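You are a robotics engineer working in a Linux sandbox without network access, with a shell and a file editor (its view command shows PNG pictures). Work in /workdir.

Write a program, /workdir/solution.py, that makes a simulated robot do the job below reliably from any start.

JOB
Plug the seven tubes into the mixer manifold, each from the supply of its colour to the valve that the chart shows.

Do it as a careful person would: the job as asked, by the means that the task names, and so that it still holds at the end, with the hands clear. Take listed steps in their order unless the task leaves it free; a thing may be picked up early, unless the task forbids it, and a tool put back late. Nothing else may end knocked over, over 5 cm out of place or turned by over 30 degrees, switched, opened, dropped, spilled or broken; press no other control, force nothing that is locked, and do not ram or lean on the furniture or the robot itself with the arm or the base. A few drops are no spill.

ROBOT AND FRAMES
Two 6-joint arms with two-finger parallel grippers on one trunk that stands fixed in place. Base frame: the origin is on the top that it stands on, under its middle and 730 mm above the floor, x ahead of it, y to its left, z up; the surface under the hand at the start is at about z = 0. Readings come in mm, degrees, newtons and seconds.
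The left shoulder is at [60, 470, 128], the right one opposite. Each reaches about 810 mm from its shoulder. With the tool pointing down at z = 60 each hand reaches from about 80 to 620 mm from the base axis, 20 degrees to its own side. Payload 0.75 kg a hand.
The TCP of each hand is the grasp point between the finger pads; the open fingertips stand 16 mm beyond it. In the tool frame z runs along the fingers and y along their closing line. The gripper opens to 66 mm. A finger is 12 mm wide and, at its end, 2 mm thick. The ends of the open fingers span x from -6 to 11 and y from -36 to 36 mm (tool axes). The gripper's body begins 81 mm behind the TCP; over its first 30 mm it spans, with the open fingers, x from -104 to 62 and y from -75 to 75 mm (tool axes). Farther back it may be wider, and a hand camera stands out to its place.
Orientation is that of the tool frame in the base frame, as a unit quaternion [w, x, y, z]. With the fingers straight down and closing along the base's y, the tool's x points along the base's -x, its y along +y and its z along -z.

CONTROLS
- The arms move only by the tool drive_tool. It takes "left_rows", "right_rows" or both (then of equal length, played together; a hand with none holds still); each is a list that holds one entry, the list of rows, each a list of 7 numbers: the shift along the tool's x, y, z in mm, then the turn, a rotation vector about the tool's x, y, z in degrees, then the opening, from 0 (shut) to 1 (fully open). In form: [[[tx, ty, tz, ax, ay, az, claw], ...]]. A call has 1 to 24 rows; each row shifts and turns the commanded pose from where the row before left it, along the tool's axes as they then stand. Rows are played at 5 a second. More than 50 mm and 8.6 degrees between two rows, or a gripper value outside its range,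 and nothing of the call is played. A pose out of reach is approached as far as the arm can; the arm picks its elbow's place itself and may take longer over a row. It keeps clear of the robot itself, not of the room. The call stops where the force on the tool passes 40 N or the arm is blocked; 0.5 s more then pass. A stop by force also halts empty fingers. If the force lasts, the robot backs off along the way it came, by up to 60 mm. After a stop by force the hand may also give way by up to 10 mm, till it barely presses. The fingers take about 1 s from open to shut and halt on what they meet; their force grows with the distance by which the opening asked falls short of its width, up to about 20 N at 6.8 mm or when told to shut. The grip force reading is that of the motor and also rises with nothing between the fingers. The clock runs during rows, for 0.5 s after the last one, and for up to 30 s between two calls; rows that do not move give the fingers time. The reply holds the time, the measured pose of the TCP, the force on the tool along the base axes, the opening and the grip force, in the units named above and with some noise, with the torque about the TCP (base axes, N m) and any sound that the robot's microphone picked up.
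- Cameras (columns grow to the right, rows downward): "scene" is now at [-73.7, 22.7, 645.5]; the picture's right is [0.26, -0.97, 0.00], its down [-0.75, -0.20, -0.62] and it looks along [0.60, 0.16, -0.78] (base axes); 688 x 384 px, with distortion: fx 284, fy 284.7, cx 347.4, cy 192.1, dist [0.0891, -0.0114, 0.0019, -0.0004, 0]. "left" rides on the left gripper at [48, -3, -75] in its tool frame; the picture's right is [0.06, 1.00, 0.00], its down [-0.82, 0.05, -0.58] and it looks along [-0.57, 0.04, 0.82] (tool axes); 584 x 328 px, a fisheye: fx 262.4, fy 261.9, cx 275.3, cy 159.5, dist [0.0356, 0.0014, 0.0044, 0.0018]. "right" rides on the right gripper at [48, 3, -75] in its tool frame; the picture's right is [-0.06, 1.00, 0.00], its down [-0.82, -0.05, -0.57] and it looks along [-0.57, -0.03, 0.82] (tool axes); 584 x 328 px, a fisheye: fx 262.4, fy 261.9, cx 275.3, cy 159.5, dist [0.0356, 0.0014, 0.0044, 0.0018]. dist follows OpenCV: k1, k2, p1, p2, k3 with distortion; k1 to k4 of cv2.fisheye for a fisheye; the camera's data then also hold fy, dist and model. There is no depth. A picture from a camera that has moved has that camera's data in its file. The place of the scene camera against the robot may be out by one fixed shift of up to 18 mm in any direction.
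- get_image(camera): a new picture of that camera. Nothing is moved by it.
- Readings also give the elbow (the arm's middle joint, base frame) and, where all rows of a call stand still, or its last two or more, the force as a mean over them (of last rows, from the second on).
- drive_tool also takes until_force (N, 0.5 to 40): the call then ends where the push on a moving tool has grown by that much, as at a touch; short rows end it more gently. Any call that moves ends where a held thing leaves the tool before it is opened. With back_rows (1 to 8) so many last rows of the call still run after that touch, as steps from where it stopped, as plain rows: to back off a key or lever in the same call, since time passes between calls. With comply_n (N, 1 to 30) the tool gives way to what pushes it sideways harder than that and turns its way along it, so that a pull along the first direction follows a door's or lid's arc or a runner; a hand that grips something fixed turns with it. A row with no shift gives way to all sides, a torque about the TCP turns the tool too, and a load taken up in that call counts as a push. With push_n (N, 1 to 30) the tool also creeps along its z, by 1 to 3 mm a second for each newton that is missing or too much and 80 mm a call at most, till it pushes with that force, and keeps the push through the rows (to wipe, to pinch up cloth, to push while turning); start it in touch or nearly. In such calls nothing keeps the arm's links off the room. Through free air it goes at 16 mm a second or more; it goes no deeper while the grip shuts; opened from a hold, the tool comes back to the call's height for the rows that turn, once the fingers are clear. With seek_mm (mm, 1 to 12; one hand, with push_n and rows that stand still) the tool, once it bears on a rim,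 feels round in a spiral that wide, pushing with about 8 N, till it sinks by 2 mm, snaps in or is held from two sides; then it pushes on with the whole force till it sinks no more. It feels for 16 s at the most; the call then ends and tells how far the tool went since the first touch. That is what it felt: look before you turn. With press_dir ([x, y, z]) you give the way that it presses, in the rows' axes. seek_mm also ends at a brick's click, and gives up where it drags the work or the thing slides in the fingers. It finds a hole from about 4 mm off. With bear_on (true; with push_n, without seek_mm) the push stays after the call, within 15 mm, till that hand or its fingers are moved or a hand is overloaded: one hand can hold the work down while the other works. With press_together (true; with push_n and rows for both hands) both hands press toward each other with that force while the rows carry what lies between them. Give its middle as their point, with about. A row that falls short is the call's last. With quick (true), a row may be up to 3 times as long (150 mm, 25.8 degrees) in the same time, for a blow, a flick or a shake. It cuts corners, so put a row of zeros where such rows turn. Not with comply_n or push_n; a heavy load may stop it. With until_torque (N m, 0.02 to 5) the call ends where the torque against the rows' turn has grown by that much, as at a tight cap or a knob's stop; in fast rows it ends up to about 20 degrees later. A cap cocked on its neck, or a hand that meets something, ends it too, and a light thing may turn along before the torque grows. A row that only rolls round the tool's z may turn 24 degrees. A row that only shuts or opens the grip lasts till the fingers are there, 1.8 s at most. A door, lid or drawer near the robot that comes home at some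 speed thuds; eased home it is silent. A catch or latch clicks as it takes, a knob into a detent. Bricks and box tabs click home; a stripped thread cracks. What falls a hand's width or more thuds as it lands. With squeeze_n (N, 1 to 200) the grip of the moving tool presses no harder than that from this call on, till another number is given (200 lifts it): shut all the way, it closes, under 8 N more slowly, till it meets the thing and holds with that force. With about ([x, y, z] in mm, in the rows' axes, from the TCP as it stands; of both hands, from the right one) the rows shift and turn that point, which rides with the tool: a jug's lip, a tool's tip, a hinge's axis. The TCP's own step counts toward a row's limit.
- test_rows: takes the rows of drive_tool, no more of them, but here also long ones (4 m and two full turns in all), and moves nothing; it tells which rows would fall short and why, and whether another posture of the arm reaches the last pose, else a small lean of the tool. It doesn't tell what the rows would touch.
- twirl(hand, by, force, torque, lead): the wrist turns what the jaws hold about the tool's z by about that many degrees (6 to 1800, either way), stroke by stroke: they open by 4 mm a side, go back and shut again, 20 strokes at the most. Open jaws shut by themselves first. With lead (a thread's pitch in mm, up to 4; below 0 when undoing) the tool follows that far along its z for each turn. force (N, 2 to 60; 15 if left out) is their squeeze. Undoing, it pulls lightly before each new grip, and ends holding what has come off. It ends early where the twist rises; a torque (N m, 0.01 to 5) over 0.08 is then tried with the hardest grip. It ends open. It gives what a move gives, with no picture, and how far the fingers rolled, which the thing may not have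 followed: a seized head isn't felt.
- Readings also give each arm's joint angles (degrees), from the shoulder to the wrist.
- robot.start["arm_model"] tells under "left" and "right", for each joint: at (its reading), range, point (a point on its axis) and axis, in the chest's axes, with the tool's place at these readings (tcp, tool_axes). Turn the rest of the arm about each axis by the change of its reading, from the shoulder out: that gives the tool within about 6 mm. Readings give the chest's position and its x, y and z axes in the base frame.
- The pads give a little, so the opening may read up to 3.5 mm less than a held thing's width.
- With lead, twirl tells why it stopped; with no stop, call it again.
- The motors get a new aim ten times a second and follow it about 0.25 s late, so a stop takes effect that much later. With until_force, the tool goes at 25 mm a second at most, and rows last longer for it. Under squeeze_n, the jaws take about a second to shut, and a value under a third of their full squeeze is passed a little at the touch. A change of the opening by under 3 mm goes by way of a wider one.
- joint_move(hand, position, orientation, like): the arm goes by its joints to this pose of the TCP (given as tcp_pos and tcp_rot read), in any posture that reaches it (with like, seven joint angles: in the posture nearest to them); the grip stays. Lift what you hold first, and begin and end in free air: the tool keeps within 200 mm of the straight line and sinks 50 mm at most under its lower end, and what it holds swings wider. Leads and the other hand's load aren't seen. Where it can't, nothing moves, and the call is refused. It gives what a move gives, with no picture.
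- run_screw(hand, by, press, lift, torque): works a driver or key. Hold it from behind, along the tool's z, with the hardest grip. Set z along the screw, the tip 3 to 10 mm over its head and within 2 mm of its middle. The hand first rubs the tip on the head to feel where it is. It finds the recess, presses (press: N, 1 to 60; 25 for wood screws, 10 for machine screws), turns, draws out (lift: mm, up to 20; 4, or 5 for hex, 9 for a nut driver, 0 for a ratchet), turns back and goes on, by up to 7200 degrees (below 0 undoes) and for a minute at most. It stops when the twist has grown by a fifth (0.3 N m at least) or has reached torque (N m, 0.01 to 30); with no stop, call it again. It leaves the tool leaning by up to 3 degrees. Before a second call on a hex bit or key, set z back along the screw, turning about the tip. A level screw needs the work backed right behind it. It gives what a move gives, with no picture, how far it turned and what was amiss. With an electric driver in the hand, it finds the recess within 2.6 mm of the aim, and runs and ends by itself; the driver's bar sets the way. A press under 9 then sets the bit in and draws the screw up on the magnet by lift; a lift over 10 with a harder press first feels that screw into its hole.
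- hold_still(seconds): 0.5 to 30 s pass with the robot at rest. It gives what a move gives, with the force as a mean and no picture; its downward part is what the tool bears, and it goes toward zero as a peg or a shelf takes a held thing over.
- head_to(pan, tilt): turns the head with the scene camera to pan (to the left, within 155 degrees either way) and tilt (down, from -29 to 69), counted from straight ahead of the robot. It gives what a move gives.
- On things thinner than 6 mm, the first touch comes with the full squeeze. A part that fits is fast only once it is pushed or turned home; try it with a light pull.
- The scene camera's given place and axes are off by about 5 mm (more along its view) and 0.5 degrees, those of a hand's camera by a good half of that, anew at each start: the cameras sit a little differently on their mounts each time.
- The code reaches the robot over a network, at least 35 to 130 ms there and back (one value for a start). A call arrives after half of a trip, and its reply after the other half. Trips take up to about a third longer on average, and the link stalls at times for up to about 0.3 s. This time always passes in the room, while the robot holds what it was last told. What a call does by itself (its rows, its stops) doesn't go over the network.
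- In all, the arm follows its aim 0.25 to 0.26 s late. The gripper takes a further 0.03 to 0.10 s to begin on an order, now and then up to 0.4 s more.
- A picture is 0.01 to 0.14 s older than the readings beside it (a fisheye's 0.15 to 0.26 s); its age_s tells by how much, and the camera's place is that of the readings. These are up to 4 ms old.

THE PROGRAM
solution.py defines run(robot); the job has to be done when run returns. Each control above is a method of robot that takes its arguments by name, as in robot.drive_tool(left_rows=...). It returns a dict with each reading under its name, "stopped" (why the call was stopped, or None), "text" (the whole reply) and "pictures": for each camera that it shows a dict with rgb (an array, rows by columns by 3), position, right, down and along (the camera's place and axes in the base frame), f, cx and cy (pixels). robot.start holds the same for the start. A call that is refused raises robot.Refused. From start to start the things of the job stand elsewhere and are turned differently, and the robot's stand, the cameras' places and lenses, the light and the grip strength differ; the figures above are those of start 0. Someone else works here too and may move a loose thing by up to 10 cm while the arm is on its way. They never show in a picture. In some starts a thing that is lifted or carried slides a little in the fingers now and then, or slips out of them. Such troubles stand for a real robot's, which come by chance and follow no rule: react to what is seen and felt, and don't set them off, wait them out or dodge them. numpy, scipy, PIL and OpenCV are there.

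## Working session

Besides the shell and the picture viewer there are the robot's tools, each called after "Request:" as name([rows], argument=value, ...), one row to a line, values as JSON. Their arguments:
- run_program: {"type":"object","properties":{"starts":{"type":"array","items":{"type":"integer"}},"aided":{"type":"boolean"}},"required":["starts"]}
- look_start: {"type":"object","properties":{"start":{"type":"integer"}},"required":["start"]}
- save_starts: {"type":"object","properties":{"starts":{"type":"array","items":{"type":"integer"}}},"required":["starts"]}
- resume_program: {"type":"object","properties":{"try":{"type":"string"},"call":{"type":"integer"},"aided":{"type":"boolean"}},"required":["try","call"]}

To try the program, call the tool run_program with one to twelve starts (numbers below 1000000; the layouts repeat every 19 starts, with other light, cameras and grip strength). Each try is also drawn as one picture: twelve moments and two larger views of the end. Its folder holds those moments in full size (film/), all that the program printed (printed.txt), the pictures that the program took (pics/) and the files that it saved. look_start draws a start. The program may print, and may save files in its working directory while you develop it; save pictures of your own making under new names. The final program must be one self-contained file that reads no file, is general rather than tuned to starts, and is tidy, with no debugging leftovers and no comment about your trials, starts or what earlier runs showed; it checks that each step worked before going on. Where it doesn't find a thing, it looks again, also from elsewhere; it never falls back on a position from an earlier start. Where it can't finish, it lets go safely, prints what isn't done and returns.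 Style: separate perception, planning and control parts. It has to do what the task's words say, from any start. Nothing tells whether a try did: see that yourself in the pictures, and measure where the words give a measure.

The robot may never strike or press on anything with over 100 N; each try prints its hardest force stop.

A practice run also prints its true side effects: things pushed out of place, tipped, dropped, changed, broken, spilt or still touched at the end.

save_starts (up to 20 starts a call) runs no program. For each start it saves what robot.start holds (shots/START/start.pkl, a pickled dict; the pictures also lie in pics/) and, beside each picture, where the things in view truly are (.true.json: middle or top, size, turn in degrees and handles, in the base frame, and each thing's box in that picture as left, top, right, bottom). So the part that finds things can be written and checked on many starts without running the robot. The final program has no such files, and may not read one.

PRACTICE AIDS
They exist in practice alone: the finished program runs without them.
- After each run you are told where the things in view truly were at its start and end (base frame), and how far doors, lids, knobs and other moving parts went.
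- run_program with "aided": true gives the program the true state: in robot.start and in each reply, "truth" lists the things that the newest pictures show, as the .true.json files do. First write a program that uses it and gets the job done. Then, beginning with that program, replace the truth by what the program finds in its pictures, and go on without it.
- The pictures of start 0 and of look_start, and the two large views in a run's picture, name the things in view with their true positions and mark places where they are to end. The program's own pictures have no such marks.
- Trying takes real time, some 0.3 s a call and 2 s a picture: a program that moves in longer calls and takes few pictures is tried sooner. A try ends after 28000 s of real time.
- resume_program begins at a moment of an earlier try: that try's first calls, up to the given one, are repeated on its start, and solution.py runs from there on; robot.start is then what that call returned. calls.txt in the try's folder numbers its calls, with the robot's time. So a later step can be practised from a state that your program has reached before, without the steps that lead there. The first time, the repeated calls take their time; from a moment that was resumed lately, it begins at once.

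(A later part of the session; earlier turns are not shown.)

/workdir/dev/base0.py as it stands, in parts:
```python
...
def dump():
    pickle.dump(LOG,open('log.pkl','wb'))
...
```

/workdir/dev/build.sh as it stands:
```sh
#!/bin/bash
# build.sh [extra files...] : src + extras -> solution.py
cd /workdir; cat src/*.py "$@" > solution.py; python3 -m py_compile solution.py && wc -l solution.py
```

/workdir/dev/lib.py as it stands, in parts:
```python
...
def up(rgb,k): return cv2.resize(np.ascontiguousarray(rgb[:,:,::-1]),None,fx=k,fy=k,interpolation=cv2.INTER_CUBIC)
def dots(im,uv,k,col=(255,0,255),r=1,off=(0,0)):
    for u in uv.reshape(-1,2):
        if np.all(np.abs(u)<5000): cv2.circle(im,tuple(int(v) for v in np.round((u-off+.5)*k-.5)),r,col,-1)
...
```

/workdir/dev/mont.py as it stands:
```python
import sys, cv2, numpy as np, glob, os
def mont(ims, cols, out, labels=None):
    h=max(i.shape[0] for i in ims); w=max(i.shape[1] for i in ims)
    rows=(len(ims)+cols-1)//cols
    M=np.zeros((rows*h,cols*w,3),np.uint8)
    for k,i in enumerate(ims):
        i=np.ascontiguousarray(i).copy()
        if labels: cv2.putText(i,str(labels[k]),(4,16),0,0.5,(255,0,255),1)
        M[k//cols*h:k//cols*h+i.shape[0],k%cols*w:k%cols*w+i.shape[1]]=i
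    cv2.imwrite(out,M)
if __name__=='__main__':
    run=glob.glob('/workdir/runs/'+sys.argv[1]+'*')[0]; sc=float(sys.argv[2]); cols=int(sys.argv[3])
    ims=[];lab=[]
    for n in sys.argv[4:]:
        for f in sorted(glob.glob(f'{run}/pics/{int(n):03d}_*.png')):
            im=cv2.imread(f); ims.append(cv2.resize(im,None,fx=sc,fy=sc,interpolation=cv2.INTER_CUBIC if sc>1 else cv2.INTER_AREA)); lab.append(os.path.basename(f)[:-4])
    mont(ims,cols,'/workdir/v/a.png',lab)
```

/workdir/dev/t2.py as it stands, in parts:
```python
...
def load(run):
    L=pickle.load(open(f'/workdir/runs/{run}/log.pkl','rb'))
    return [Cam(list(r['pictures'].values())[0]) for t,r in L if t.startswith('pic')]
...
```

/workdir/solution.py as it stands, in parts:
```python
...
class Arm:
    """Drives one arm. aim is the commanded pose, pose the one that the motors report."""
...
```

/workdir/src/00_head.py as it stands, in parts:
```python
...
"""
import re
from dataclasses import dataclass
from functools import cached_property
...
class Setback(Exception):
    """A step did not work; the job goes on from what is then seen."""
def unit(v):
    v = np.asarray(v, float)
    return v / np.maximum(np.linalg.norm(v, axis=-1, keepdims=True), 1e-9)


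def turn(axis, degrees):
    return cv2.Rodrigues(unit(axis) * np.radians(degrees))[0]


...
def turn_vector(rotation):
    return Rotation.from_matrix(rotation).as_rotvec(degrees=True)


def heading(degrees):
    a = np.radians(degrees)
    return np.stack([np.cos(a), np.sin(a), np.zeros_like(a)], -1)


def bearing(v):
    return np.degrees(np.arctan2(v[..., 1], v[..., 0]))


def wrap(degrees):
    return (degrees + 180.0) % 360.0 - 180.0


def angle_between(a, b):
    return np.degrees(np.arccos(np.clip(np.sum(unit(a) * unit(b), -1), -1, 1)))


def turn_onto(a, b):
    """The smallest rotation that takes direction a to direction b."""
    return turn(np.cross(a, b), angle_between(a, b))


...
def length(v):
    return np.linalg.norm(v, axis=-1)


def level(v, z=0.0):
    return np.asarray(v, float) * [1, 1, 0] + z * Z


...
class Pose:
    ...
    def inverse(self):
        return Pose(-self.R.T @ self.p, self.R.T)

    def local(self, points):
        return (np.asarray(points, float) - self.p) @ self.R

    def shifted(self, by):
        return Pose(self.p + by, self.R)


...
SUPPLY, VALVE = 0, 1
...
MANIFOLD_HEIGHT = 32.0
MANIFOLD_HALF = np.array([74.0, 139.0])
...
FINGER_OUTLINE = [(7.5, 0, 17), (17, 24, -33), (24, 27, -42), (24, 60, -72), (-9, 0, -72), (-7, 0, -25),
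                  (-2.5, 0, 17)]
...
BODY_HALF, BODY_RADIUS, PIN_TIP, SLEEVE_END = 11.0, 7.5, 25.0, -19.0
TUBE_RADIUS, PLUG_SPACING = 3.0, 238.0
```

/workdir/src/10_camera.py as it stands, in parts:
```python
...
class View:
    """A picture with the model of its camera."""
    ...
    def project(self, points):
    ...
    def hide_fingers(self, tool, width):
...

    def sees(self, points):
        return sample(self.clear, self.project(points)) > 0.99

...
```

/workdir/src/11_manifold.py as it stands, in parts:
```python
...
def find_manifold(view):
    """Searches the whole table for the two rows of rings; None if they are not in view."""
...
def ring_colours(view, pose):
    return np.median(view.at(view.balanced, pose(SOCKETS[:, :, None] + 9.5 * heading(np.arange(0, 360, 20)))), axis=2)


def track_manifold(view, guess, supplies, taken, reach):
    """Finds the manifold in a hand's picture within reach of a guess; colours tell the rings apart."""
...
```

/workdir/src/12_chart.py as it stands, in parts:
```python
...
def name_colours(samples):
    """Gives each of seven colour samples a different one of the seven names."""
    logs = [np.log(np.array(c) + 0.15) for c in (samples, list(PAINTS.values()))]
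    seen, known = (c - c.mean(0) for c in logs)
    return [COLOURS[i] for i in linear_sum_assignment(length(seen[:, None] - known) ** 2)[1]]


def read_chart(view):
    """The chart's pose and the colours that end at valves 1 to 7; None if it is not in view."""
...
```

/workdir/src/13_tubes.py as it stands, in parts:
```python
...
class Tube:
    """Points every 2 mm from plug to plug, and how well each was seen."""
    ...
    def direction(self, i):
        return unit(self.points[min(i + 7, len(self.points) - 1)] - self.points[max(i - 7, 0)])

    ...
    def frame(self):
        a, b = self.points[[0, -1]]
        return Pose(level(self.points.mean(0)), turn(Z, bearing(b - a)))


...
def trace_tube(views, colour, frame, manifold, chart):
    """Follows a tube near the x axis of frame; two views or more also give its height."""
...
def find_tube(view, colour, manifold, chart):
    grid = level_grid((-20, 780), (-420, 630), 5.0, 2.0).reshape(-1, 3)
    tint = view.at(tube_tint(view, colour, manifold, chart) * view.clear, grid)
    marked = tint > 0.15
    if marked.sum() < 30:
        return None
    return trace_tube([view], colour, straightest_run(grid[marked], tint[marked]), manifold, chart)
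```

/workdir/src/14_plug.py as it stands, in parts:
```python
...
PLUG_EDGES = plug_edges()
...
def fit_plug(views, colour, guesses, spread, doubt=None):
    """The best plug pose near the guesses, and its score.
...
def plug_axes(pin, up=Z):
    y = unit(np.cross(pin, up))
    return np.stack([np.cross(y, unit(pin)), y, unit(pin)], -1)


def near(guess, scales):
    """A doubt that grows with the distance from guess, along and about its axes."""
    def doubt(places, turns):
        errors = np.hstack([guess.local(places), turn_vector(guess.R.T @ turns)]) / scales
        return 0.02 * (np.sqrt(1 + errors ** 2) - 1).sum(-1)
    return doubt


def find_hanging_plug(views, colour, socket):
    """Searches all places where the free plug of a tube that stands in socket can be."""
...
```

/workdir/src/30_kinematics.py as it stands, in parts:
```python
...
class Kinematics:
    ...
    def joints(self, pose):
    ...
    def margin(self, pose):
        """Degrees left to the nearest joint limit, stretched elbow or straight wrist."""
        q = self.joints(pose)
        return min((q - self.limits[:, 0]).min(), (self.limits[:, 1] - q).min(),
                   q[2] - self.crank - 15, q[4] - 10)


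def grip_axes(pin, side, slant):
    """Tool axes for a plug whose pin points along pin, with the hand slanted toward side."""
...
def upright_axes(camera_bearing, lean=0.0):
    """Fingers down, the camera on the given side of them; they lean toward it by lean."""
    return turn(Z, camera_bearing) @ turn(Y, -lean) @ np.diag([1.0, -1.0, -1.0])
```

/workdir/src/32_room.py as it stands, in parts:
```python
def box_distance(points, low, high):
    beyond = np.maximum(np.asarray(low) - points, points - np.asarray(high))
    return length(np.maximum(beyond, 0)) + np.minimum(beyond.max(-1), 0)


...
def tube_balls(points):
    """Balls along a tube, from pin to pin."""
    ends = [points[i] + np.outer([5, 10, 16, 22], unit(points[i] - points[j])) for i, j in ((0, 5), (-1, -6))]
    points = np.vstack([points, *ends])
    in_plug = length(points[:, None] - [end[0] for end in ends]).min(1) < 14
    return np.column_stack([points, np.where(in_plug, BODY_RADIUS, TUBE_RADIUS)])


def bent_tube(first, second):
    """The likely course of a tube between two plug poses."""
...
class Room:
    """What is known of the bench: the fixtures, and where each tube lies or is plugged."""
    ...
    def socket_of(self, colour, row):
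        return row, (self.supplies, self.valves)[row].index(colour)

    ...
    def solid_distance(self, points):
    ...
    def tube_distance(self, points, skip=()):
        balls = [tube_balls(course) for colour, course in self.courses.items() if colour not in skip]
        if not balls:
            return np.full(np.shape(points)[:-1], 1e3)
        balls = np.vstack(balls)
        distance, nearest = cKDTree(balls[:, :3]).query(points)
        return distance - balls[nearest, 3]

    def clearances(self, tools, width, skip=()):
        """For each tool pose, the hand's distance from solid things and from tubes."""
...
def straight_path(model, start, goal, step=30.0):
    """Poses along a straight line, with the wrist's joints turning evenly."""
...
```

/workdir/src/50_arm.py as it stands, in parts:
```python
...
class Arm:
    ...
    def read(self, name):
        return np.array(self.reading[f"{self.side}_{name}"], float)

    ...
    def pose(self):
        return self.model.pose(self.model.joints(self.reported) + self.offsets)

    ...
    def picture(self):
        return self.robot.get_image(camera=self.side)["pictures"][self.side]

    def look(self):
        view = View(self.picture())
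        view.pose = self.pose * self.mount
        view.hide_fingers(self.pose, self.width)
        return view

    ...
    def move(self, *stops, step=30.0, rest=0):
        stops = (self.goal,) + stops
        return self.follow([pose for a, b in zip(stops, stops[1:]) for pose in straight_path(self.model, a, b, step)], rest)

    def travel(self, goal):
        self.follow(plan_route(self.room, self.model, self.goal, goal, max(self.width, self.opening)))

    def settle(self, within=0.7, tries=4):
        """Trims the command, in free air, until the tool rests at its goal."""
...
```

```bash
cd /workdir; cat > src/33_grips.py <<'E'


def view_pose(mount, eye, target, top):
    """The tool pose from which its camera at eye sees target between the fingertips."""
    along = unit(target - eye)
    right = unit(np.cross(along, top))
    axes = np.column_stack([right, np.cross(along, right), along]) @ turn(X, -10)
    return Pose(eye, axes) * mount.inverse()


def plug_grip(slant, depth, side=X, along=-1.0):
    """The tool in a plug's frame: the fingertips reach depth mm past the plug's axis."""
    R = grip_axes(Z, side, slant)
    return Pose(along * Z - depth * side - R @ FINGER_OUTLINE[0], R)


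TABLE_GRIP = plug_grip(slant=41, depth=BODY_RADIUS)


def straight_course(place):
    return place(np.outer(np.linspace(-0.5, 0.5, 25), (PLUG_SPACING + 2 * PIN_TIP) * X) + BODY_RADIUS * Z)


def plan_stage(room, colour):
    """Where to lay a tube in front of the manifold so that the plug at its +x end can be taken."""
    places = [Pose(np.array([x, room.manifold.p[1] + y, 0.0]), turn(Z, angle))
              for x, y, angle in product(range(70, 260, 10), range(-100, 1, 20), (80, 90, 100, 110))]
    courses = np.array([straight_course(place) for place in places])
    tools = [place * Pose(PLUG_SPACING / 2 * X + BODY_RADIUS * Z, plug_axes(X)) * TABLE_GRIP for place in places]
    solid, loose = room.clearances(tools, 30, [colour])
    scores = (np.minimum(solid, 14) + np.minimum(loose, 14)
              + 0.7 * np.minimum(room.solid_distance(courses).min(1), 55)
              + 0.3 * np.minimum(room.tube_distance(courses, [colour]).min(1), 25)
              - [0.02 * length(place.p[:2] - (190, 130)) + 0.05 * abs(bearing(place.R[:, 0]) - 100) for place in places])
    return places[scores.argmax()]


def plan_aside(room, tube, bounds):
    """A free place beside the manifold, within the bounds in which the tubes lay at first."""
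    places = [Pose(np.array([x, y, 0.0]), turn(Z, angle))
              for x, y, angle in product(range(150, 560, 30), range(-200, 590, 10), range(-30, 31, 10))]
    courses = np.array([straight_course(place) for place in places])
    scores = (np.minimum(room.solid_distance(courses).min(1), 25)
              + np.minimum(room.tube_distance(courses, [tube.colour]).min(1), 25)
              - np.maximum(box_distance(courses[..., :2], *bounds), 0).max(1)
              - 0.04 * length(courses[:, 12] - tube.frame.p))
    return places[scores.argmax()]


def plan_tube_grip(room, model, tube, place):
    """The best way for one arm to carry a tube to place: score, grip, release, longer overhang."""
    about = wrap(bearing(place.p - room.manifold.p) - bearing(tube.frame.p - room.manifold.p))
    carries = [Pose(place.p, place.R @ turn(Z, flip)) * tube.frame.inverse() for flip in (0, 180)]
    carry = min(carries, key=lambda c: abs(wrap(bearing(c.R[:, 0]) - about)))
    middle = len(tube.points) // 2
    grips, costs, overhangs = [], [], []
    for i in range(middle - 42, middle + 43, 3):
        along = level(tube.direction(i))
        tips = level(tube.points[i], tube.points[i, 2] - 7 if tube.points[i, 2] > 9 else 0.0)
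        for flip, lean, tilt in product((0, 180), (-30, -15, 0, 15, 30), (-14, 0, 14)):
            R = turn(along, tilt) @ upright_axes(bearing(along) + flip, lean)
            grips.append(Pose(tips - R @ [2.5, 0, 17] + 5 * np.sin(np.radians(abs(lean))) * Z, R))
            costs.append(0.25 * abs(i - middle) + 0.15 * abs(lean) + 0.4 * abs(tilt) + 20 * (tube.seen[i] < 0.3))
            overhangs.append(2 * (middle + abs(i - middle)))
    solid, loose = room.clearances(grips, TUBE_OPENING, [tube.colour])
    scores = 2 * np.minimum(solid, 10) + 0.2 * np.minimum(solid, 25) + 2 * np.minimum(loose, 6) - costs
    for i in np.argsort(-scores):
        grip, release = grips[i], carry * grips[i]
        release = release.shifted(-(release(FINGER_OUTLINE[0])[2] - 5) * Z)
        if (min(model.margin(end.shifted(up * Z)) for end in (grip, release) for up in (0, 130)) > 4
                and abs(model.joints(grip)[5] - model.joints(release)[5]) < 200):
            return scores[i], grip, release, overhangs[i]
    return None


def lies_on(upper, lower):
    """Whether the first tube crosses on top of the second."""
    a, b = tube_balls(upper.points), tube_balls(lower.points)
    overlap = a[:, None, 3] + b[:, 3] - 2 - length(a[:, None, :2] - b[:, :2])
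    i, j = np.nonzero(overlap > max(0, overlap.max() - 2))
    if not len(i):
        return False
    seen = [np.append(tube.seen, np.repeat(tube.seen[[0, -1]], 4)) for tube in (upper, lower)]
    return np.mean(np.clip(a[i, 2] - b[j, 2], -6, 6) / 12 + seen[0][i] - seen[1][j]) > 0
E
cat >> src/00_head.py <<'E'
TUBE_OPENING, PLUG_OPENING = 20.0, 28.0
E
cat > src/60_job.py <<'E'


class Job:
    def __init__(self, robot):
        self.robot, self.room = robot, Room()
        self.left, self.right = (Arm(robot, side, self.room) for side in ("left", "right"))
        self.scene_fix = Pose(np.zeros(3), np.eye(3))
        self.bounds = None

    # ---- Getting to know the bench ----

    def park(self, arm):
        rest = Pose(np.array([280.0, 480, 330] if arm is self.left else [190.0, -330, 300]), upright_axes(180))
        if length(arm.goal.p - rest.p) < 5:
            return
        if self.room.chart is None:
            arm.move(Pose(np.array([arm.goal.p[0], max(arm.goal.p[1], rest.p[1]), rest.p[2]]), arm.goal.R), rest)
        else:
            arm.travel(rest)

    def scene(self):
        view = View(self.robot.get_image(camera="scene")["pictures"]["scene"])
        view.pose = self.scene_fix * view.pose
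        return view

    def prepare(self):
        room = self.room
        self.park(self.right)
        self.park(self.left)
        for pan, tilt in ((20, 53), (10, 48), (32, 48), (-10, 53)):
            self.robot.head_to(pan=pan, tilt=tilt)
            self.robot.hold_still(seconds=0.5)
            view = self.scene()
            manifold, chart = find_manifold(view), read_chart(view)
            if manifold and chart:
                break
        else:
            raise Setback("the manifold and its chart were not found")
        room.supplies, room.valves = name_colours(ring_colours(view, manifold)[SUPPLY]), chart[1]
        room.manifold, room.chart = Pose(level(manifold.p, MANIFOLD_HEIGHT), manifold.R), chart[0]
        self.calibrate_left()
        R = turn(Z, bearing(room.manifold.R[:, 0]) - bearing(manifold.R[:, 0]))
        self.scene_fix = Pose(room.manifold.p - R @ manifold.p, R)
        view.pose = self.scene_fix * view.pose
        room.chart = (read_chart(view) or chart)[0]
        self.park(self.left)
        self.calibrate_right()
        self.park(self.right)

    def calibrate_left(self):
        front, side = (grip_axes(-Z, heading(angle), 42) for angle in (180, 90))
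        views = [((-60, 0, 150), upright_axes(180)), ((0, -60, 110), upright_axes(-100)), ((36, 90, 70), side),
                 ((36, -40, 60), side), ((10, 0, 100), upright_axes(20)), ((-36, -90, 60), front),
                 ((-36, 90, 60), front)]
        self.calibrate(self.left, [Pose(self.room.manifold.p + p, R) for p, R in views], known=False)

    def calibrate_right(self):
        middle = self.room.manifold.p
        views = [((-40, -170, 250), -90), ((-20, -190, 170), -30), ((-110, -170, 160), -135),
                 ((-30, -170, 170), 180), ((-60, -130, 150), 140), ((-30, -190, 130), -90)]
        self.calibrate(self.right, [view_pose(self.right.mount, middle + eye, middle - 60 * Y, heading(top))
                                    for eye, top in views], known=True)

    def calibrate(self, arm, tools, known):
        """Finds where the arm truly is from how its camera sees the manifold."""
        room, mount, first, sightings = self.room, arm.mount, self.room.manifold, []
        if not known:
            first = Pose(first.p, turn(Z, bearing(first.R[:, 0])))
        for tool in tools:
            if arm.model.margin(tool) < 0:
                continue
            arm.travel(tool)
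            arm.move(tool)
            view = arm.look()
            seen = track_manifold(view, room.manifold, room.supplies, (), 21 if len(sightings) > 2 else 45)
            if seen:
                sightings.append((arm.model.joints(arm.reported), seen.inverse() * view.pose))
                offsets, arm.mount, manifold, misfits = calibrate(arm.model, mount, sightings, first, known)
                arm.goal = arm.model.pose(arm.model.joints(arm.goal) + offsets - arm.offsets)
                arm.offsets = offsets
                room.manifold = first if known else manifold
        if len(sightings) < 4 or np.median(misfits) > 2:
            raise Setback(f"the {arm.side} arm could not be measured against the manifold")

    def sight_manifold(self, view, reach=6):
        room = self.room
        seen = track_manifold(view, room.manifold, room.supplies, room.plugged, reach)
        if seen is None:
            raise Setback("the manifold is not where it was")
        room.manifold = seen

    def survey(self):
        """Finds the loose tubes in the scene picture."""
        room = self.room
        self.park(self.left)
        self.park(self.right)
        view = self.scene()
        found = [find_tube(view, colour, room.manifold, room.chart)
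                 for colour in COLOURS if colour not in room.plugged.values()]
        tubes = {tube.colour: tube for tube in found if tube}
        room.courses.update({colour: tube.points for colour, tube in tubes.items()})
        if self.bounds is None:
            points = np.vstack(list(room.courses.values()))[:, :2]
            self.bounds = points.min(0) - 30, points.max(0) + 30
        return tubes

    # ---- Laying a tube out ----

    def look_along(self, arm, frame):
        """Two pictures from above a tube that lies along the frame's x axis."""
        options = []
        for sense, back, inward in product((1, -1), (20, 70), (0, 60)):
            along, across = sense * frame.R[:, 0], frame.R[:, 1]
            eye = frame.p + 260 * Z + back * along + inward * unit(level(self.room.manifold.p / 2 + arm.model.shoulder / 2 - frame.p))
            tools = [view_pose(arm.mount, eye + side * across, frame.p + 40 * along, along) for side in (-45, 45)]
            options.append((min(*map(arm.model.margin, tools), 25) + min(np.min(self.room.clearances(tools, 66)), 25)
                            - 0.02 * np.abs(arm.model.joints(tools[0]) - arm.model.joints(arm.goal)).max() - 0.05 * inward, tools))
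        return self.look_from(arm, max(options, key=lambda option: option[0])[1])

    def look_from(self, arm, tools):
        views, arm.opening = [], 66.0
        for tool in tools:
            arm.travel(tool)
            arm.move(tool)
            views.append(arm.look())
        return views

    def carry(self, colour, tubes, aside=False):
        """Lays the tube out for plugging or, if another lies on it, puts that one aside."""
        room, tube = self.room, tubes[colour]
        arm = min(self.left, self.right, key=lambda a: length(a.model.shoulder - tube.frame.p))
        views = self.look_along(arm, tube.frame)
        close = [other for other in tubes.values() if length(other.points[:, None] - tube.points).min() < 70]
        traced = {other.colour: trace_tube(views, other.colour, other.frame, room.manifold, room.chart) for other in close}
        tube = traced[colour]
        if tube is None:
            raise Setback(f"the {colour} tube is not where it was")
        room.courses.update({name: other.points for name, other in traced.items() if other})
        on_top = [name for name, other in traced.items() if other and name != colour and lies_on(other, tube)]
        if on_top:
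            return self.carry(on_top[0], {name: tubes[name] for name in tubes if name != colour}, aside=True)
        place = plan_aside(room, tube, self.bounds) if aside else plan_stage(room, colour)
        plan = plan_tube_grip(room, arm.model, tube, place)
        if plan is None:
            raise Setback(f"the {colour} tube is out of reach")
        _, grip, release, overhang = plan
        arm.opening = TUBE_OPENING
        arm.travel(grip.shifted(-50 * grip.R[:, 2]))
        arm.move(grip.shifted(-18 * grip.R[:, 2]), step=12)
        arm.settle(1.2)
        arm.look()
        arm.move(grip.shifted(-1.5 * Z), step=5)
        if not 2 < arm.grip(1.0) < 9:
            raise Setback(f"the fingers missed the {colour} tube")
        lift = overhang + 10
        stops = [grip.shifted(lift * Z), release.shifted(lift * Z)]
        arm.move(stops[0], step=15)
        if not aside:
            corner = room.manifold(np.append((MANIFOLD_HALF + 35) * [-1, np.sign(room.manifold.local(grip.p)[1])], 0))
            path = straight_path(arm.model, *stops)
            arm.move(Pose(level(corner, stops[1].p[2]), path[len(path) // 2].R), step=20)
        arm.move(stops[1], step=20)
        arm.move(release, step=12)
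        arm.grip(TUBE_OPENING + 10)
        arm.move(release.shifted(60 * Z))
        return None if aside else place

    # ---- Plugging ----

    def take_from_table(self, colour, place):
        arm, room = self.left, self.room
        self.park(self.right)
        views = self.look_along(arm, place)
        tube = trace_tube(views, colour, place, room.manifold, room.chart)
        if tube is None:
            raise Setback(f"the {colour} tube is not where it was laid")
        room.courses[colour] = tube.points
        guess = Pose(level(tube.points[-1], BODY_RADIUS), plug_axes(level(tube.direction(len(tube.points) - 5))))
        plug, _ = fit_plug(views, colour, [guess], (2, 2, 5, 6, 4, 8), near(guess, (1.5, 5, 12, 12, 4, 10)))
        return self.take_plug(colour, views, plug, lambda plug: Pose(plug.p, plug_axes(plug.R[:, 2])) * TABLE_GRIP)

    def take_plug(self, colour, views, plug, plan):
        arm = self.left
        grip = plan(plug)
        arm.opening = PLUG_OPENING + 10
        arm.travel(grip.shifted(-80 * grip.R[:, 2]))
        arm.move(grip.shifted(-40 * grip.R[:, 2]), rest=1)
        view = arm.look()
        plug, _ = fit_plug(views + [view], colour, [plug], (1.5, 1.5, 1.5, 4, 4, 12))
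        grip = plan(plug)
        arm.opening = PLUG_OPENING
        arm.move(grip.shifted(-8 * grip.R[:, 2]), step=8)
        arm.settle()
        arm.move(grip, step=3)
        if not 11 < arm.grip(0.0) < 17:
            raise Setback(f"the fingers missed the {colour} plug")
        held = arm.pose.inverse() * plug
        return self.see_held(colour, Pose(held.p * [1, 0, 1], plug_axes(held.R[:, 2] * [1, 0, 1], -X)), [arm.look()])

    def see_held(self, colour, held, views):
        """The plug's pose in the tool frame."""
        if self.left.width < 11:
            raise Setback(f"the {colour} plug slipped out of the fingers")
        return find_held_plug([view.riding(self.left.mount) for view in views], colour, held)[0]

    def plug_supply(self, colour, held):
        arm, room = self.left, self.room
        socket = room.socket_of(colour, SUPPLY)
        seat = room.seat(socket)
        upright = plug_axes(-Z, Y)
        start = arm.goal * held
        stops = [start.shifted([0, -20, 150]),
                 Pose(level(start.p, 250) + [40, -60, 0], turn_onto(Z, [-1, -1, 1.2]) @ upright),
                 Pose(level(seat.p, 260) - 30 * X, turn(Y, -35) @ upright),
                 Pose(level(seat.p, 200), turn(Y, -10) @ upright)]
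        for stop in stops:
            arm.move(stop * held.inverse(), step=15)
        self.insert(colour, held, socket, 90)
        room.courses[colour] = bent_tube(seat, Pose(level(seat.p, 45) - 165 * X, plug_axes(-X - Z)))

    def plug_valve(self, colour):
        arm, room = self.left, self.room
        supply, socket = room.seat(room.socket_of(colour, SUPPLY)), room.socket_of(colour, VALVE)
        target = level(supply.p, 50) - 160 * X
        views = self.look_from(arm, [view_pose(arm.mount, target + eye, target, top) for eye, top in
                                     (((0, 110, 200), -Y), ((-80, -40, 190), -X))])
        plug, score = find_hanging_plug(views, colour, supply.p)
        if plug is None:
            raise Setback(f"the free {colour} plug was not found")
        room.courses[colour] = bent_tube(supply, plug)
        outward = unit(level(plug.p - supply.p))
        held = self.take_plug(colour, views, plug,
                              lambda plug: Pose(plug.p, plug_axes(plug.R[:, 2], outward + Z)) * plug_grip(50, 9.5))
        seat = room.seat(socket)
        toward, span = unit(level(seat.p - supply.p)), length(seat.p - supply.p)
        stops = []
        for way, distance, height, tilt in ((outward, 160, 120, 55), (outward, 125, 175, 70), (toward, 125, 175, 60),
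                                            (toward, span + 15, 130, 20)):
            R = turn(np.cross(way, Z), tilt) @ plug_axes(-Z, -X + 0.3 * way)
            stops.append(Pose(level(supply.p, height) + distance * way, R))
        for stop in stops:
            arm.move(stop * held.inverse(), step=12)
        self.insert(colour, held, socket, 180)
        room.courses[colour] = bent_tube(supply, seat)

    def insert(self, colour, held, socket, side):
        arm, room = self.left, self.room
        views = []

        def tool_at(height):
            seat = room.seat(socket)
            pin = seat.R[:, 2]
            return Pose(seat.p - (height + PIN_TIP - BODY_HALF) * pin, plug_axes(pin, heading(side))) * held.inverse()

        for height in (45, 12):
            arm.move(tool_at(height), step=10)
            arm.settle(1.0)
            views.append(arm.look())
            self.sight_manifold(views[-1])
            held = self.see_held(colour, held, views)
        arm.move(tool_at(4), step=3)
        arm.settle(0.5)
        for depth in range(4, 34, 4):
            heard = arm.move(tool_at(-depth), step=2.1)
            if "snap" in heard:
                break
        else:
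            raise Setback(f"the {colour} plug did not go in")
        room.plugged[socket] = colour
        arm.move(arm.pose)
        arm.grip(PLUG_OPENING)
        arm.move(arm.goal.shifted(-60 * arm.goal.R[:, 2]), step=12)
E
python3 - <<'E'
s=open('/workdir/src/10_camera.py').read()
s=s.replace('''    def sees(self, points):''','''    def riding(self, mount):
        """The same picture with the tool frame as its frame and nothing hidden."""
        view = copy.copy(self)
        view.balanced, view.tints = self.balanced, self.tints
        view.pose, view.clear = mount, np.ones_like(self.clear)
        return view

    def sees(self, points):''')
open('/workdir/src/10_camera.py','w').write(s)
s=open('/workdir/src/00_head.py').read()
s=s.replace("import re\n","import copy\nimport re\n")
open('/workdir/src/00_head.py','w').write(s)
E
cat >> src/14_plug.py <<'E'


def find_held_plug(views, colour, guess):
    """Between the pads a plug can only slide and pitch."""
    return fit_plug(views, colour, [guess], (2, 0.4, 2, 0.3, 7, 0.5), near(guess, (5, 1, 2, 1, 8, 2)))
E
cat > dev/dbg.py <<'E'


# ---- development only ----
import pickle, time, traceback, functools
np.set_printoptions(precision=1, suppress=True, linewidth=200)
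DBG = dict(views=[], moves=[], calls=[], truth=[], t=0)
def _wrap(owner, name, after):
    f = owner[name] if isinstance(owner, dict) else getattr(owner, name)
    def g(*a, **k):
        r = f(*a, **k); after(r, *a, **k); return r
    if isinstance(owner, dict): owner[name] = g
    else: setattr(owner, name, g)
class Tap:
    def __init__(s, robot): s.r = robot; s.start = robot.start; s.Refused = robot.Refused; s.n = 0
    def __getattr__(s, name):
        def g(**k):
            r = getattr(s.r, name)(**k); s.n += 1; DBG['n'] = s.n
            DBG['truth'] = r.get('truth', []); DBG['t'] = r.get('time', DBG['t'])
            for l in r['text'].split('\n'):
                if l.startswith('heard'): say(l)
            return r
        return g
def say(*a): print('[%d %.0f]' % (DBG.get('n', 0), DBG['t']), *a)
def _view(v, owner):
    v.id = len(DBG['views']); arm = isinstance(owner, Arm)
    DBG['views'].append(dict(png=cv2.imencode('.png', v.rgb)[1], pose=(v.pose.p, v.pose.R), focal=v.focal, centre=v.centre, dist=v.dist, fisheye=v.fisheye,
        tool=(owner.pose.p, owner.pose.R) if arm else None, width=owner.width if arm else None, truth=DBG['truth'], n=DBG['n'], where=[f.name for f in traceback.extract_stack() if f.name not in ('g', '_view')][-3:]))
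def _plain(x):
    if isinstance(x, View): return ('view', x.id, x.pose.p, x.pose.R, bool(x.clear.all()))
    if isinstance(x, Pose): return ('pose', x.p, x.R)
    if isinstance(x, Tube): return ('tube', x.colour, x.points, x.seen)
    if isinstance(x, Room): return ('room', _plain(vars(x)))
    if isinstance(x, (list, tuple)): return [_plain(y) for y in x]
    if isinstance(x, dict): return {k: _plain(y) for k, y in x.items()}
    return None if callable(x) or isinstance(x, Kinematics) else x
def _true(colour, plug):
    P = [t for t in DBG['truth'] if t['name'] == colour + ' plug']
    if not P or plug is None: return ''
    t = min(P, key=lambda t: length(t['centre'] - plug.p))
    return 'err %s tilt %.0f/%s' % (plug(3 * Z) - t['centre'], angle_between(plug.R[:, 2], -Z), t.get('tilt'))
def _rec(name, show=None):
    def after(r, *a, **k):
        DBG['calls'].append((name, DBG['n'], _plain(a), _plain(r)))
        if show: say(name, show(r, *a))
    if name in globals(): _wrap(globals(), name, after)
def _ids(vs): return [v.id for v in vs]
_wrap(Arm, 'look', _view); _wrap(Job, 'scene', _view)
def _move(r, arm, aims):
    DBG['moves'].append((arm.side, DBG['n'], arm.model.joints(arm.aim), arm.model.joints(arm.reported), arm.model.joints(arm.goal) - arm.offsets, arm.sense.copy(), arm.lead.copy(),
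                         arm.read('contact_force'), arm.read('ft_torque'), arm.width, arm.pose.p - arm.goal.p))
    if VERBOSE: say('  ', arm.side[0], arm.goal.p, 'err', arm.pose.p - arm.goal.p, 'F', arm.read('contact_force'), 'w', arm.width, arm.read('grasp_force'))
_wrap(Arm, 'play', _move)
_rec('fit_plug', lambda r, v, c, *a: '%s %s %s pin %s score %.2f %s' % (_ids(v), c, r[0].p, r[0].R[:, 2] * 10, r[1], '' if v[0].clear.all() else _true(c, r[0])))
_rec('find_held_plug', lambda r, v, c, g: 'guess %s slant %.1f -> %.1f %s' % (g.p, angle_between(g.R[:, 2], Z), angle_between(r[0].R[:, 2], Z), _true(c, DBG['job'].left.pose * r[0])))
_rec('find_hanging_plug', lambda r, v, c, s, *a: r[0] and 'az %.0f dist %.0f z %.0f score %.2f %s' % (bearing(r[0].p - s) % 360, length(level(r[0].p - s)), r[0].p[2], r[1], _true(c, r[0])))
_rec('track_manifold', lambda r, v, g, *a: (v.id, r and '%s %s' % (r.p - g.p, turn_vector(r.R @ g.R.T))))
_rec('trace_tube')
_rec('lies_on', lambda r, a, b: (a.colour, b.colour, bool(r)))
_rec('plan_tube_grip', lambda r, room, m, t, p: r and '%s score %.0f grip %s z %s release %s over %d' % (t.colour, r[0], r[1].p, r[1].R[:, 2] * 10, r[2].p, r[3]))
_wrap(globals(), 'calibrate', lambda r, m, mt, s, *a: len(s) > 4 and say('cal', r[0], r[1].p, r[2].p, r[3]))
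VERBOSE = False
def debugged(body):
    def run(robot):
        t0 = time.time()
        try:
            body(Tap(robot))
        except Exception:
            say(traceback.format_exc()[-900:])
        finally:
            DBG.pop('job', None); pickle.dump(DBG, open('log.pkl', 'wb'))
        say('real', time.time() - t0); print(' ' * 3000)
    return run
E
cat > dev/x1.py <<'E'
VERBOSE=True
@debugged
def run(robot):
    job=DBG['job']=Job(robot); job.prepare()
    for colour in job.room.supplies[::-1][:1]:
        place=None
        while place is None: place=job.carry(colour,job.survey())
        job.plug_supply(colour,job.take_from_table(colour,place)); job.scene()
        job.plug_valve(colour); job.scene()
E
cat >> dev/lib.py <<'E'
class Log:
    def __init__(s,run):
        s.dir=sorted(glob.glob(f'/workdir/runs/{run}'))[-1]; s.d=pickle.load(open(s.dir+'/log.pkl','rb')); s.name=os.path.basename(s.dir)
    def view(s,i):
        d=s.d['views'][i]; v=View.__new__(View); v.rgb=cv2.imdecode(d['png'],1); v.pose=Pose(*d['pose']); v.id=i
        for k in('focal','centre','dist','fisheye','truth','n','where','width'): setattr(v,k,d[k])
        v.clear=np.pad(np.ones(np.array(v.rgb.shape[:2])-4,np.float32),2)
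        if d['tool']: v.tool=Pose(*d['tool']); v.hide_fingers(v.tool,d['width'])
        return v
    def un(s,x):
        if isinstance(x,tuple):
            if x[0]=='view':
                v=s.view(x[1]); v.pose=Pose(x[2],x[3]); return v.riding(v.pose) if x[4] else v
            if x[0]=='room':
                r=Room(); vars(r).update(s.un(x[1])); return r
            return Pose(*x[1:]) if x[0]=='pose' else Tube(*x[1:])
        if isinstance(x,list): return [s.un(y) for y in x]
        if isinstance(x,dict): return {k:s.un(y) for k,y in x.items()}
        return x
    def calls(s,name,colour=None,ns=None):
        for nm,n,a,r in s.d['calls']:
            if nm==name and (colour is None or a[1]==colour) and (ns is None or n in ns): yield n,s.un(a),s.un(r)
def draw_plug(v,plug,half=45,k=3,col=(255,0,255),others=()):
    c=np.round(v.project(plug.p)).astype(int); im=up(cv2.getRectSubPix(v.rgb,(2*half+1,2*half+1),tuple(map(float,c))),k)
    for pl,cc in [(plug,col)]+[(o,(255,255,0)) for o in others]:
        p,al,f1,f2,_,sh=PLUG_EDGES[:6]; e=pl.local(v.pose.p)-p; f=((e*f1).sum(1)>0).astype(int)+((e*f2).sum(1)>0); m=(f==1)|((f==2)&(sh>0))
        dots(im,v.project(pl(p[m])),k,cc,1,c-half)
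    return im
E
cat > dev/show.py <<'E'
exec(open('/workdir/dev/lib.py').read())
L=Log(sys.argv[1]); sc=float(sys.argv[2]); cols=int(sys.argv[3]); N=len(L.d['views']); ids=[]
for a in sys.argv[4:]:
    ids+=list(range(N))[slice(*[int(x) if x else None for x in a.split(':')])] if ':' in a else [int(a)%N]
V=[L.view(i) for i in ids]
mont([cv2.resize(v.rgb[:,:,::-1],(int(584*sc),int(328*sc)),interpolation=cv2.INTER_AREA if sc<1 else cv2.INTER_CUBIC) if v.fisheye else cv2.resize(v.rgb[70:290,140:532,::-1],(int(584*sc),int(328*sc)),interpolation=cv2.INTER_CUBIC) for v in V],cols,'/workdir/v/a.png',[f'{v.id} n{v.n} {v.where[-1]}' for v in V])
E
dev/build.sh dev/dbg.py dev/x1.py
```

```text
1329 solution.py
```

Request:
run_program(starts=[0], aided=true)

```text
start 0: the program ran to its end; ended at 176 s after 115 calls; force stops 0; side effects: mx tube berry b is still touched; picture: runs/011_start0/film.png
truly, at the start (base frame, mm): brown tube middle [448.0, 405.0, 5.0]; brown plug middle [327.0, 399.0, 7.0], turned 94.0 degrees; brown plug middle [570.0, 409.0, 7.0], turned 91.0 degrees; white tube middle [261.0, -110.0, 5.0]; white plug middle [140.0, -128.0, 7.0], turned 98.0 degrees; white plug middle [382.0, -93.0, 7.0], turned 98.0 degrees; yellow tube middle [481.0, 481.0, 5.0]; yellow plug middle [359.0, 475.0, 7.0], turned 93.0 degrees; yellow plug middle [603.0, 487.0, 7.0], turned 93.0 degrees; green tube middle [349.0, -2.0, 5.0]; green plug middle [227.0, 1.0, 7.0], turned 89.0 degrees; green plug middle [471.0, -5.0, 7.0], turned 89.0 degrees; orange tube middle [366.0, 370.0, 5.0]; orange plug middle [244.0, 368.0, 7.0], turned 91.0 degrees; orange plug middle [488.0, 373.0, 7.0], turned 91.0 degrees; blue tube middle [369.0, -52.0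, 5.0]
truly, at the end (base frame, mm): brown tube middle [448.0, 405.0, 5.0]; brown plug middle [327.0, 399.0, 7.0], turned 94.0 degrees; brown plug middle [570.0, 409.0, 7.0], turned 91.0 degrees; white tube middle [261.0, -110.0, 5.0]; white plug middle [140.0, -128.0, 7.0], turned 98.0 degrees; white plug middle [382.0, -93.0, 7.0], turned 98.0 degrees; yellow tube middle [481.0, 481.0, 5.0]; yellow plug middle [359.0, 475.0, 7.0], turned 93.0 degrees; green tube middle [349.0, -3.0, 5.0]; green plug middle [227.0, -6.0, 7.0], turned 93.0 degrees; green plug middle [471.0, -5.0, 7.0], turned 88.0 degrees; orange tube middle [366.0, 370.0, 5.0]; orange plug middle [244.0, 368.0, 7.0], turned 91.0 degrees; orange plug middle [488.0, 373.0, 7.0], turned 91.0 degrees; blue tube middle [369.0, -52.0, 5.0]; blue plug middle [248.0, -39.0, 7.0], turned 84.0 degrees
```

```bash
cd /workdir; cat > dev/last.sh <<'E'
#!/bin/bash
n=$(ls /workdir/runs | tail -1 | cut -c1-3)
for d in /workdir/runs/${2:-$n}_start${1:-*}; do echo "== $(basename $d)"; grep -v '^ *$' $d/printed.txt | tr -s ' ' | cut -c1-200; done
E
dev/last.sh | tail -150
```

```text
== 011_start0
[3 3] r [ 190. -330. 300.] err [-3.5 -1.8 3.8] F [2.8 1.5 3. ] w 65.9 0.2
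[4 5] l [280. 480. 330.] err [-3.5 -0.1 3.6] F [ 2.6 -0.8 2.1] w 65.9 0.2
[8 12] l [335.8 171.6 182. ] err [ 0.2 -0.4 -1.8] F [-3.2 3.6 -0.3] w 65.9 0.0
[9 13] l [335.8 171.6 182. ] err [ 0.3 -0.5 -1.8] F [-2.6 3.1 -1.5] w 65.9 0.1
[10 13] track_manifold (1, '[11.3 8.6 -3.3] [ 0.8 -0. 0. ]')
[11 17] l [395.8 111.6 142. ] err [ 1.9 1. -1.5] F [-4.1 4.3 -1.7] w 65.9 0.0
[12 17] l [395.8 111.6 142. ] err [ 2.2 0.7 -1.1] F [-4.4 4.3 -2.1] w 65.9 0.1
[13 17] track_manifold (2, '[-0.9 2.4 0.8] [ 0.4 -0.4 -0. ]')
[14 20] l [431.8 261.6 102. ] err [ 1.5 -0.1 1.6] F [ 3.7 -0.3 -0.7] w 65.9 0.0
[15 21] l [431.8 261.6 102. ] err [ 1.5 -0.2 1.8] F [ 3.4 -0.1 -0.8] w 65.9 0.0
[16 21] track_manifold (3, '[ 1.1 -1.2 0.5] [ 0.2 0.4 -0.4]')
[17 24] l [431.8 131.6 92. ] err [ 0.8 -1.1 0.1] F [-3.6 1.5 1.5] w 65.9 0.1
[18 24] l [431.8 131.6 92. ] err [ 1. -1.1 0.2] F [-2.9 2.4 0.7] w 65.9 0.1
[19 24] track_manifold (4, '[-0. 0.5 0.2] [0. 0.2 0.1]')
[21 34] l [405.8 171.6 132. ] err [1.8 1.1 1. ] F [ 1.1 -0.1 -1.7] w 65.9 0.0
[22 34] l [405.8 171.6 132. ] err [1.9 1.1 1.3] F [ 1.6 -1. -2.3] w 65.9 0.0
[23 34] track_manifold (5, '[ 0.1 -0.3 -0.3] [ 0.1 -0.2 0. ]')
[23 34] cal [ 0. 0.1 -0.2 0.9 -0.9 -1. ] [ 49.5 -2.4 -77.1] [405.6 172.4 31.8] [0.4 0.1 0.5 0.4 0.4]
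[24 37] l [359.8 81.6 92. ] err [-0.6 0.2 -1.3] F [ 2.2 -5.1 -1.9] w 65.9 0.1
[25 38] l [359.8 81.6 92. ] err [-0.6 0.4 -1. ] F [ 1.8 -5.1 -1.1] w 65.9 0.0
[26 38] track_manifold (6, '[0.2 0.3 0.1] [ 0. -0. 0.1]')
[26 38] cal [ 0. 0.1 -0.2 0.9 -0.9 -1. ] [ 49.5 -2.4 -77.1] [405.8 172.4 31.7] [0.4 0.1 0.5 0.4 0.4 0.1]
[27 41] l [359.8 261.6 92. ] err [-0.1 0.5 3.5] F [ 1.9 -2.5 -0.5] w 65.9 0.1
[28 42] l [359.8 261.6 92. ] err [-0.1 0.7 3.5] F [ 1.9 -3.2 -0.8] w 65.9 0.1
[29 42] track_manifold (7, '[-0. -0.3 -0.1] [-0.1 -0.1 0.1]')
[29 42] cal [ 0. 0.1 -0.2 0.9 -0.9 -1. ] [ 49.5 -2.4 -76.9] [405.9 172.2 31.5] [0.4 0.2 0.5 0.5 0.4 0.2 0.5]
[31 51] l [280. 480. 330.] err [-0.4 0.6 0.5] F [-1.8 -0.2 -3. ] w 65.9 0.1
[32 56] r [384.1 39. 132.1] err [-0.1 -1.4 -4.3] F [-2.8 -3.6 -1.2] w 65.9 0.0
[33 57] r [384.1 39. 132.1] err [-0.1 -1.3 -4.2] F [-2.7 -4.1 0.8] w 65.9 0.1
[34 57] track_manifold (8, '[2.4 0.3 4.4] [0.1 0.4 0.1]')
[35 61] r [344. 52.4 134.9] err [-0.1 -0.4 -4. ] F [-3. -7.8 -2.4] w 65.9 0.0
[36 62] r [344. 52.4 134.9] err [-0. -0.2 -4.1] F [-4. -6.3 -2.3] w 65.9 0.1
[37 62] track_manifold (9, '[-3.8 -3.7 -3.9] [-0.8 0.9 0.4]')
[38 66] r [399.2 50.4 129.6] err [ 1.6 -2.4 -3.2] F [-3.9 -4.1 0.6] w 65.9 0.1
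[39 66] r [399.2 50.4 129.6] err [ 1.6 -2.4 -3.2] F [-3.4 -3.9 -0.7] w 65.9 0.0
[40 66] track_manifold (10, '[0.2 0. 0.3] [-0. 0.3 0.3]')
[41 69] r [385. 71.8 106.5] err [-0.2 -1.3 -8.9] F [ 5.3 6.9 -0.6] w 65.9 0.1
[42 70] r [385. 71.8 106.5] err [-0.1 -1.3 -8.8] F [ 5.4 6.6 -0.8] w 65.9 0.0
[43 70] track_manifold (11, '[ 0.5 -0.1 0.1] [0. 0.4 0.3]')
[44 75] r [387.2 51.8 106.1] err [ 1.3 -1.1 -4.5] F [-1.2 -1.1 -0.9] w 65.9 0.1
[45 75] r [387.2 51.8 106.1] err [ 1.2 -1. -4.4] F [-0.4 -1.1 -1.4] w 65.9 0.1
[46 75] track_manifold (12, '[ 1.4 -0.3 -0.2] [-0.1 0.2 0.3]')
[46 75] cal [ 0.1 0.3 -0.1 -1.1 -0.2 0.8] [ 45.1 4.3 -75.2] [407. 172.6 31.7] [0.2 0.2 0.3 0.3 0.4]
[47 80] r [ 190. -330. 300.] err [-2.7 -0. 3. ] F [-0.2 0.4 -1.3] w 65.9 0.1
[49 83] l [460.1 396. 179.8] err [-0.9 -2.1 2.5] F [-4.1 1.3 -1.2] w 65.9 0.0
[50 84] l [460.1 396. 179.8] err [-0.7 -2.1 2.6] F [-3.7 1.6 -0.9] w 65.9 0.0
[52 85] l [455.1 457.9 178.5] err [ 0.7 -0.1 1.5] F [5.2 0.8 0.8] w 65.9 0.1
[53 86] l [455.1 457.9 178.5] err [ 0.6 -0.1 1.5] F [5.8 0.2 0.3] w 65.9 0.1
[54 86] lies_on ('brown', 'red', False)
[54 86] lies_on ('yellow', 'red', False)
[54 86] lies_on ('orange', 'red', False)
[54 86] plan_tube_grip red score 37 grip [536.8 446.8 17. ] z [ 0. 0. -10.] release [161. 130.8 22. ] over 120
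[55 93] l [536.8 446.8 67. ] err [ 1. -0.2 -0.4] F [-4.1 0.2 0.6] w 19.9 0.0
[56 94] l [536.8 446.8 35. ] err [ 1.1 -0.5 -1. ] F [ 0.5 -0.4 1.5] w 19.9 0.1
[57 95] l [536.8 446.8 35. ] err [-1.3 -0.5 -1.2] F [ 4.3 -0.2 -1.4] w 19.9 0.1
[58 96] l [536.8 446.8 35. ] err [-0.2 -0.4 -0.8] F [ 3.8 0. -1.4] w 19.9 0.1
[60 97] l [536.8 446.8 15.5] err [0.7 1.6 0.8] F [ 0.5 -0.2 2.5] w 19.9 0.1
[61 98] l [536.8 446.8 15.5] err [0.6 3.1 0.7] F [1.3 0.3 7.2] w 5.1 19.9
[62 101] l [536.8 446.8 147. ] err [1.4 2.1 0.7] F [ 0. -0.6 -2.6] w 5.1 20.5
[63 104] l [292.9 343.6 152. ] err [0.5 1.9 5.1] F [ 3. -2. 1.1] w 5.1 19.9
[64 107] l [161. 130.8 152. ] err [ 1.4 1.9 -0.4] F [-0.3 3.1 -2.4] w 5.1 19.8
[65 110] l [161. 130.8 22. ] err [ 2.8 2. -0.3] F [-0.6 -0.9 1.8] w 5.1 20.0
[66 111] l [161. 130.8 22. ] err [ 2.9 2.1 -1.4] F [ 0. -0.1 1.1] w 30.0 0.0
[67 112] l [161. 130.8 82. ] err [2.8 2.6 1.1] F [ 1.1 0. -2.2] w 30.0 0.1
[68 114] l [180.3 184.1 172.8] err [ 0.9 -0.1 1.8] F [-2. 3.9 -1.6] w 65.9 0.0
[69 115] l [180.3 184.1 172.8] err [ 1. -0.2 1.9] F [-1.2 2.4 -1.3] w 65.9 0.1
[71 116] l [121.5 173.7 172.5] err [1. 2.2 1.9] F [ 1.2 -4.9 0.8] w 65.9 0.1
[72 117] l [121.5 173.7 172.5] err [1. 2.3 1.9] F [ 1. -3.7 0.5] w 65.9 0.0
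[73 117] fit_plug [17, 18] red [118.5 243.3 7.4] pin [-3.6 9.3 0.1] score 0.77 
[75 124] l [143.6 178.1 68.5] err [ 1.5 -0.9 -0.4] F [-0.8 3.5 0.6] w 37.8 0.1
[76 125] l [132.6 206.5 42.6] err [ 2.1 -0.9 -0.8] F [ 0.8 -3.5 -1.6] w 37.8 0.1
[77 125] fit_plug [17, 18, 19] red [118.6 243.5 6.8] pin [-3.6 9.3 0.1] score 0.79 
[78 127] l [124.1 229.5 21.3] err [ 2.2 -0.5 0.5] F [ 0.5 -5.6 -1.8] w 28.1 0.0
[79 128] l [124.1 229.5 21.3] err [ 2.1 -0.3 0.5] F [ 1.2 -3.6 -0.8] w 28.1 0.1
[80 129] l [124.1 229.5 21.3] err [-0.4 -1.1 0.5] F [ 0.3 -1.9 -2.3] w 28.1 0.1
[81 130] l [124.1 229.5 21.3] err [-0.4 -1.1 0.5] F [ 0.5 -1.9 -1.7] w 28.1 0.1
[82 130] l [124.1 229.5 21.3] err [-1.5 -1. 1.3] F [ 0.5 -0.9 -1.2] w 28.1 0.1
[83 132] l [121.9 235.2 16.1] err [-2.7 1.8 3. ] F [ 1.1 -3.4 -2. ] w 28.1 0.0
[84 133] l [121.9 235.2 16.1] err [-2.8 2.1 3.3] F [ 1.2 -4.1 0.2] w 13.7 19.6
[85 133] fit_plug [20] red [ 5.1 0. 12.7] pin [-6.7 -0. 7.4] score 0.75 
[85 133] find_held_plug guess [ 5.6 -0. 12.8] slant 41.2 -> 42.3 
[86 136] l [121.9 215.2 166.1] err [-9. 2.7 5. ] F [ 0.2 -0.5 -2.7] w 13.7 20.1
[88 146] l [154.4 187.9 260.6] err [-12.3 8.4 4.6] F [-0.2 -2.8 1.7] w 14.0 20.1
[89 151] l [411.3 71.4 264.9] err [-10.8 8.4 11.4] F [-2.6 3.9 -1.8] w 13.7 19.9
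[90 152] l [443.7 71.4 205.8] err [-7.4 9.6 13.1] F [-4.4 2.2 -1.9] w 13.7 20.4
[91 155] l [444.6 71.2 107.2] err [-5. 6.6 15.4] F [ 0.3 -1. 1.3] w 13.7 19.6
[92 156] l [444.6 71.2 107.2] err [-1.7 3.3 3.5] F [-3.8 2.6 -0.8] w 13.7 19.3
[93 156] l [444.6 71.2 107.2] err [-1. 1.1 0.4] F [-4.9 3.2 0. ] w 13.7 19.7
[94 157] l [444.6 71.2 107.2] err [-1.2 -1. 2. ] F [-1.8 1.3 0.3] w 13.7 20.2
[95 158] l [444.6 71.2 107.2] err [ 1.4 1. -1.1] F [-3.7 3.6 0.1] w 13.7 20.3
[96 158] track_manifold (21, '[ 1. 1.3 -0.6] [ 0.1 -0. 0. ]')
[96 158] fit_plug [21] red [ 6.9 0.3 16.7] pin [-4.3 0.1 9. ] score 0.76 
[96 158] find_held_plug guess [ 5.1 0. 12.7] slant 42.3 -> 25.3 
[97 160] l [445.9 73.6 79.7] err [ 1.2 1.3 -2.1] F [-3.9 2.4 -0.7] w 13.7 20.2
[98 160] l [445.9 73.6 79.7] err [-0.1 0.3 -1. ] F [ 0.5 -0.7 -2.4] w 13.7 20.1
[99 161] l [445.9 73.6 79.7] err [ 0.5 0.8 -1.6] F [ 4.8 -3.7 -1.9] w 13.7 19.9
[100 162] l [445.9 73.6 79.7] err [0.8 1. 0.8] F [ 0.5 0.4 -3.1] w 13.7 20.1
[101 163] l [445.9 73.6 79.7] err [ 0.1 0.4 -0.9] F [ 6. -3.8 -1.2] w 13.7 19.5
[102 163] track_manifold (22, '[-1.4 -0.8 -0.7] [-0.1 0.1 -0.1]')
[102 163] fit_plug [21, 22] red [ 6.8 0.4 18. ] pin [-4.1 0. 9.1] score 0.65 
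[102 163] find_held_plug guess [ 6.9 0.3 16.7] slant 25.3 -> 24.4 
[103 164] l [444.4 73.1 72.5] err [ 0. 0.3 -2.9] F [-1.9 0.7 0.4] w 13.7 19.9
[104 165] l [444.4 73.1 72.5] err [ 0.2 -0.5 1.5] F [ 2.2 -3.4 -2.4] w 13.7 20.5
[105 166] l [444.4 73.1 72.5] err [-0.8 -0. -0.7] F [ 6.3 -5.1 -0.6] w 13.7 19.8
[106 167] l [444.4 73.1 72.5] err [0.2 0. 1.7] F [-4. 3.1 -0.2] w 13.7 19.8
[107 168] l [444.4 73.1 72.5] err [ 0. -0.9 0.5] F [0.5 0.3 1.4] w 13.7 20.4
[108 169] l [444.4 73.1 64.5] err [ 0.5 -0.9 0.1] F [ 0.8 -0.4 0.8] w 13.7 20.0
[109 170] l [444.4 73.1 60.5] err [ 1.2 -2.3 3.9] F [-0.2 0.8 6.5] w 13.7 19.3
[110 171] l [444.4 73.1 56.5] err [ 1.3 -3.2 7.6] F [-0.4 0.9 8.2] w 13.7 20.3
[111 172] l [444.4 73.1 52.5] err [ 1.8 -6. 10.1] F [-1. -0.1 9.4] w 14.0 20.3
[112 173] l [444.4 73.2 48.5] err [ 1.6 -7.6 13. ] F [ 1.1 -2.6 10. ] w 13.7 20.3
[113 174] l [444.4 73.2 44.5] err [ 1.8 -9.8 15.3] F [ 1.9 -2.4 11.9] w 14.0 20.1
[114 175] l [444.4 73.2 40.5] err [ 1.5 -11.7 16.3] F [ 2.2 -4.6 12.1] w 14.0 19.3
[115 176] l [444.4 73.2 36.5] err [ 1.3 -13.1 17.5] F [ 2.5 -5.8 11.5] w 14.0 19.5
[115 176] Traceback (most recent call last):
 File "solution.py", line 1314, in run
 body(Tap(robot))
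 ~~~~^^^^^^^^^^^^
 File "solution.py", line 1328, in run
 job.plug_supply(colour,job.take_from_table(colour,place)); job.scene()
 ~~~~~~~~~~~~~~~^^^^^^^^^^^^^^^^^^^^^^^^^^^^^^^^^^^^^^^^^^
 File "solution.py", line 1194, in plug_supply
 self.insert(colour, held, socket, 90)
 ~~~~~~~~~~~^^^^^^^^^^^^^^^^^^^^^^^^^^
 File "solution.py", line 1244, in insert
 raise Setback(f"the {colour} plug did not go in")
<run_path>.Setback: the red plug did not go in
[115 176] real 194.6683759689331
```

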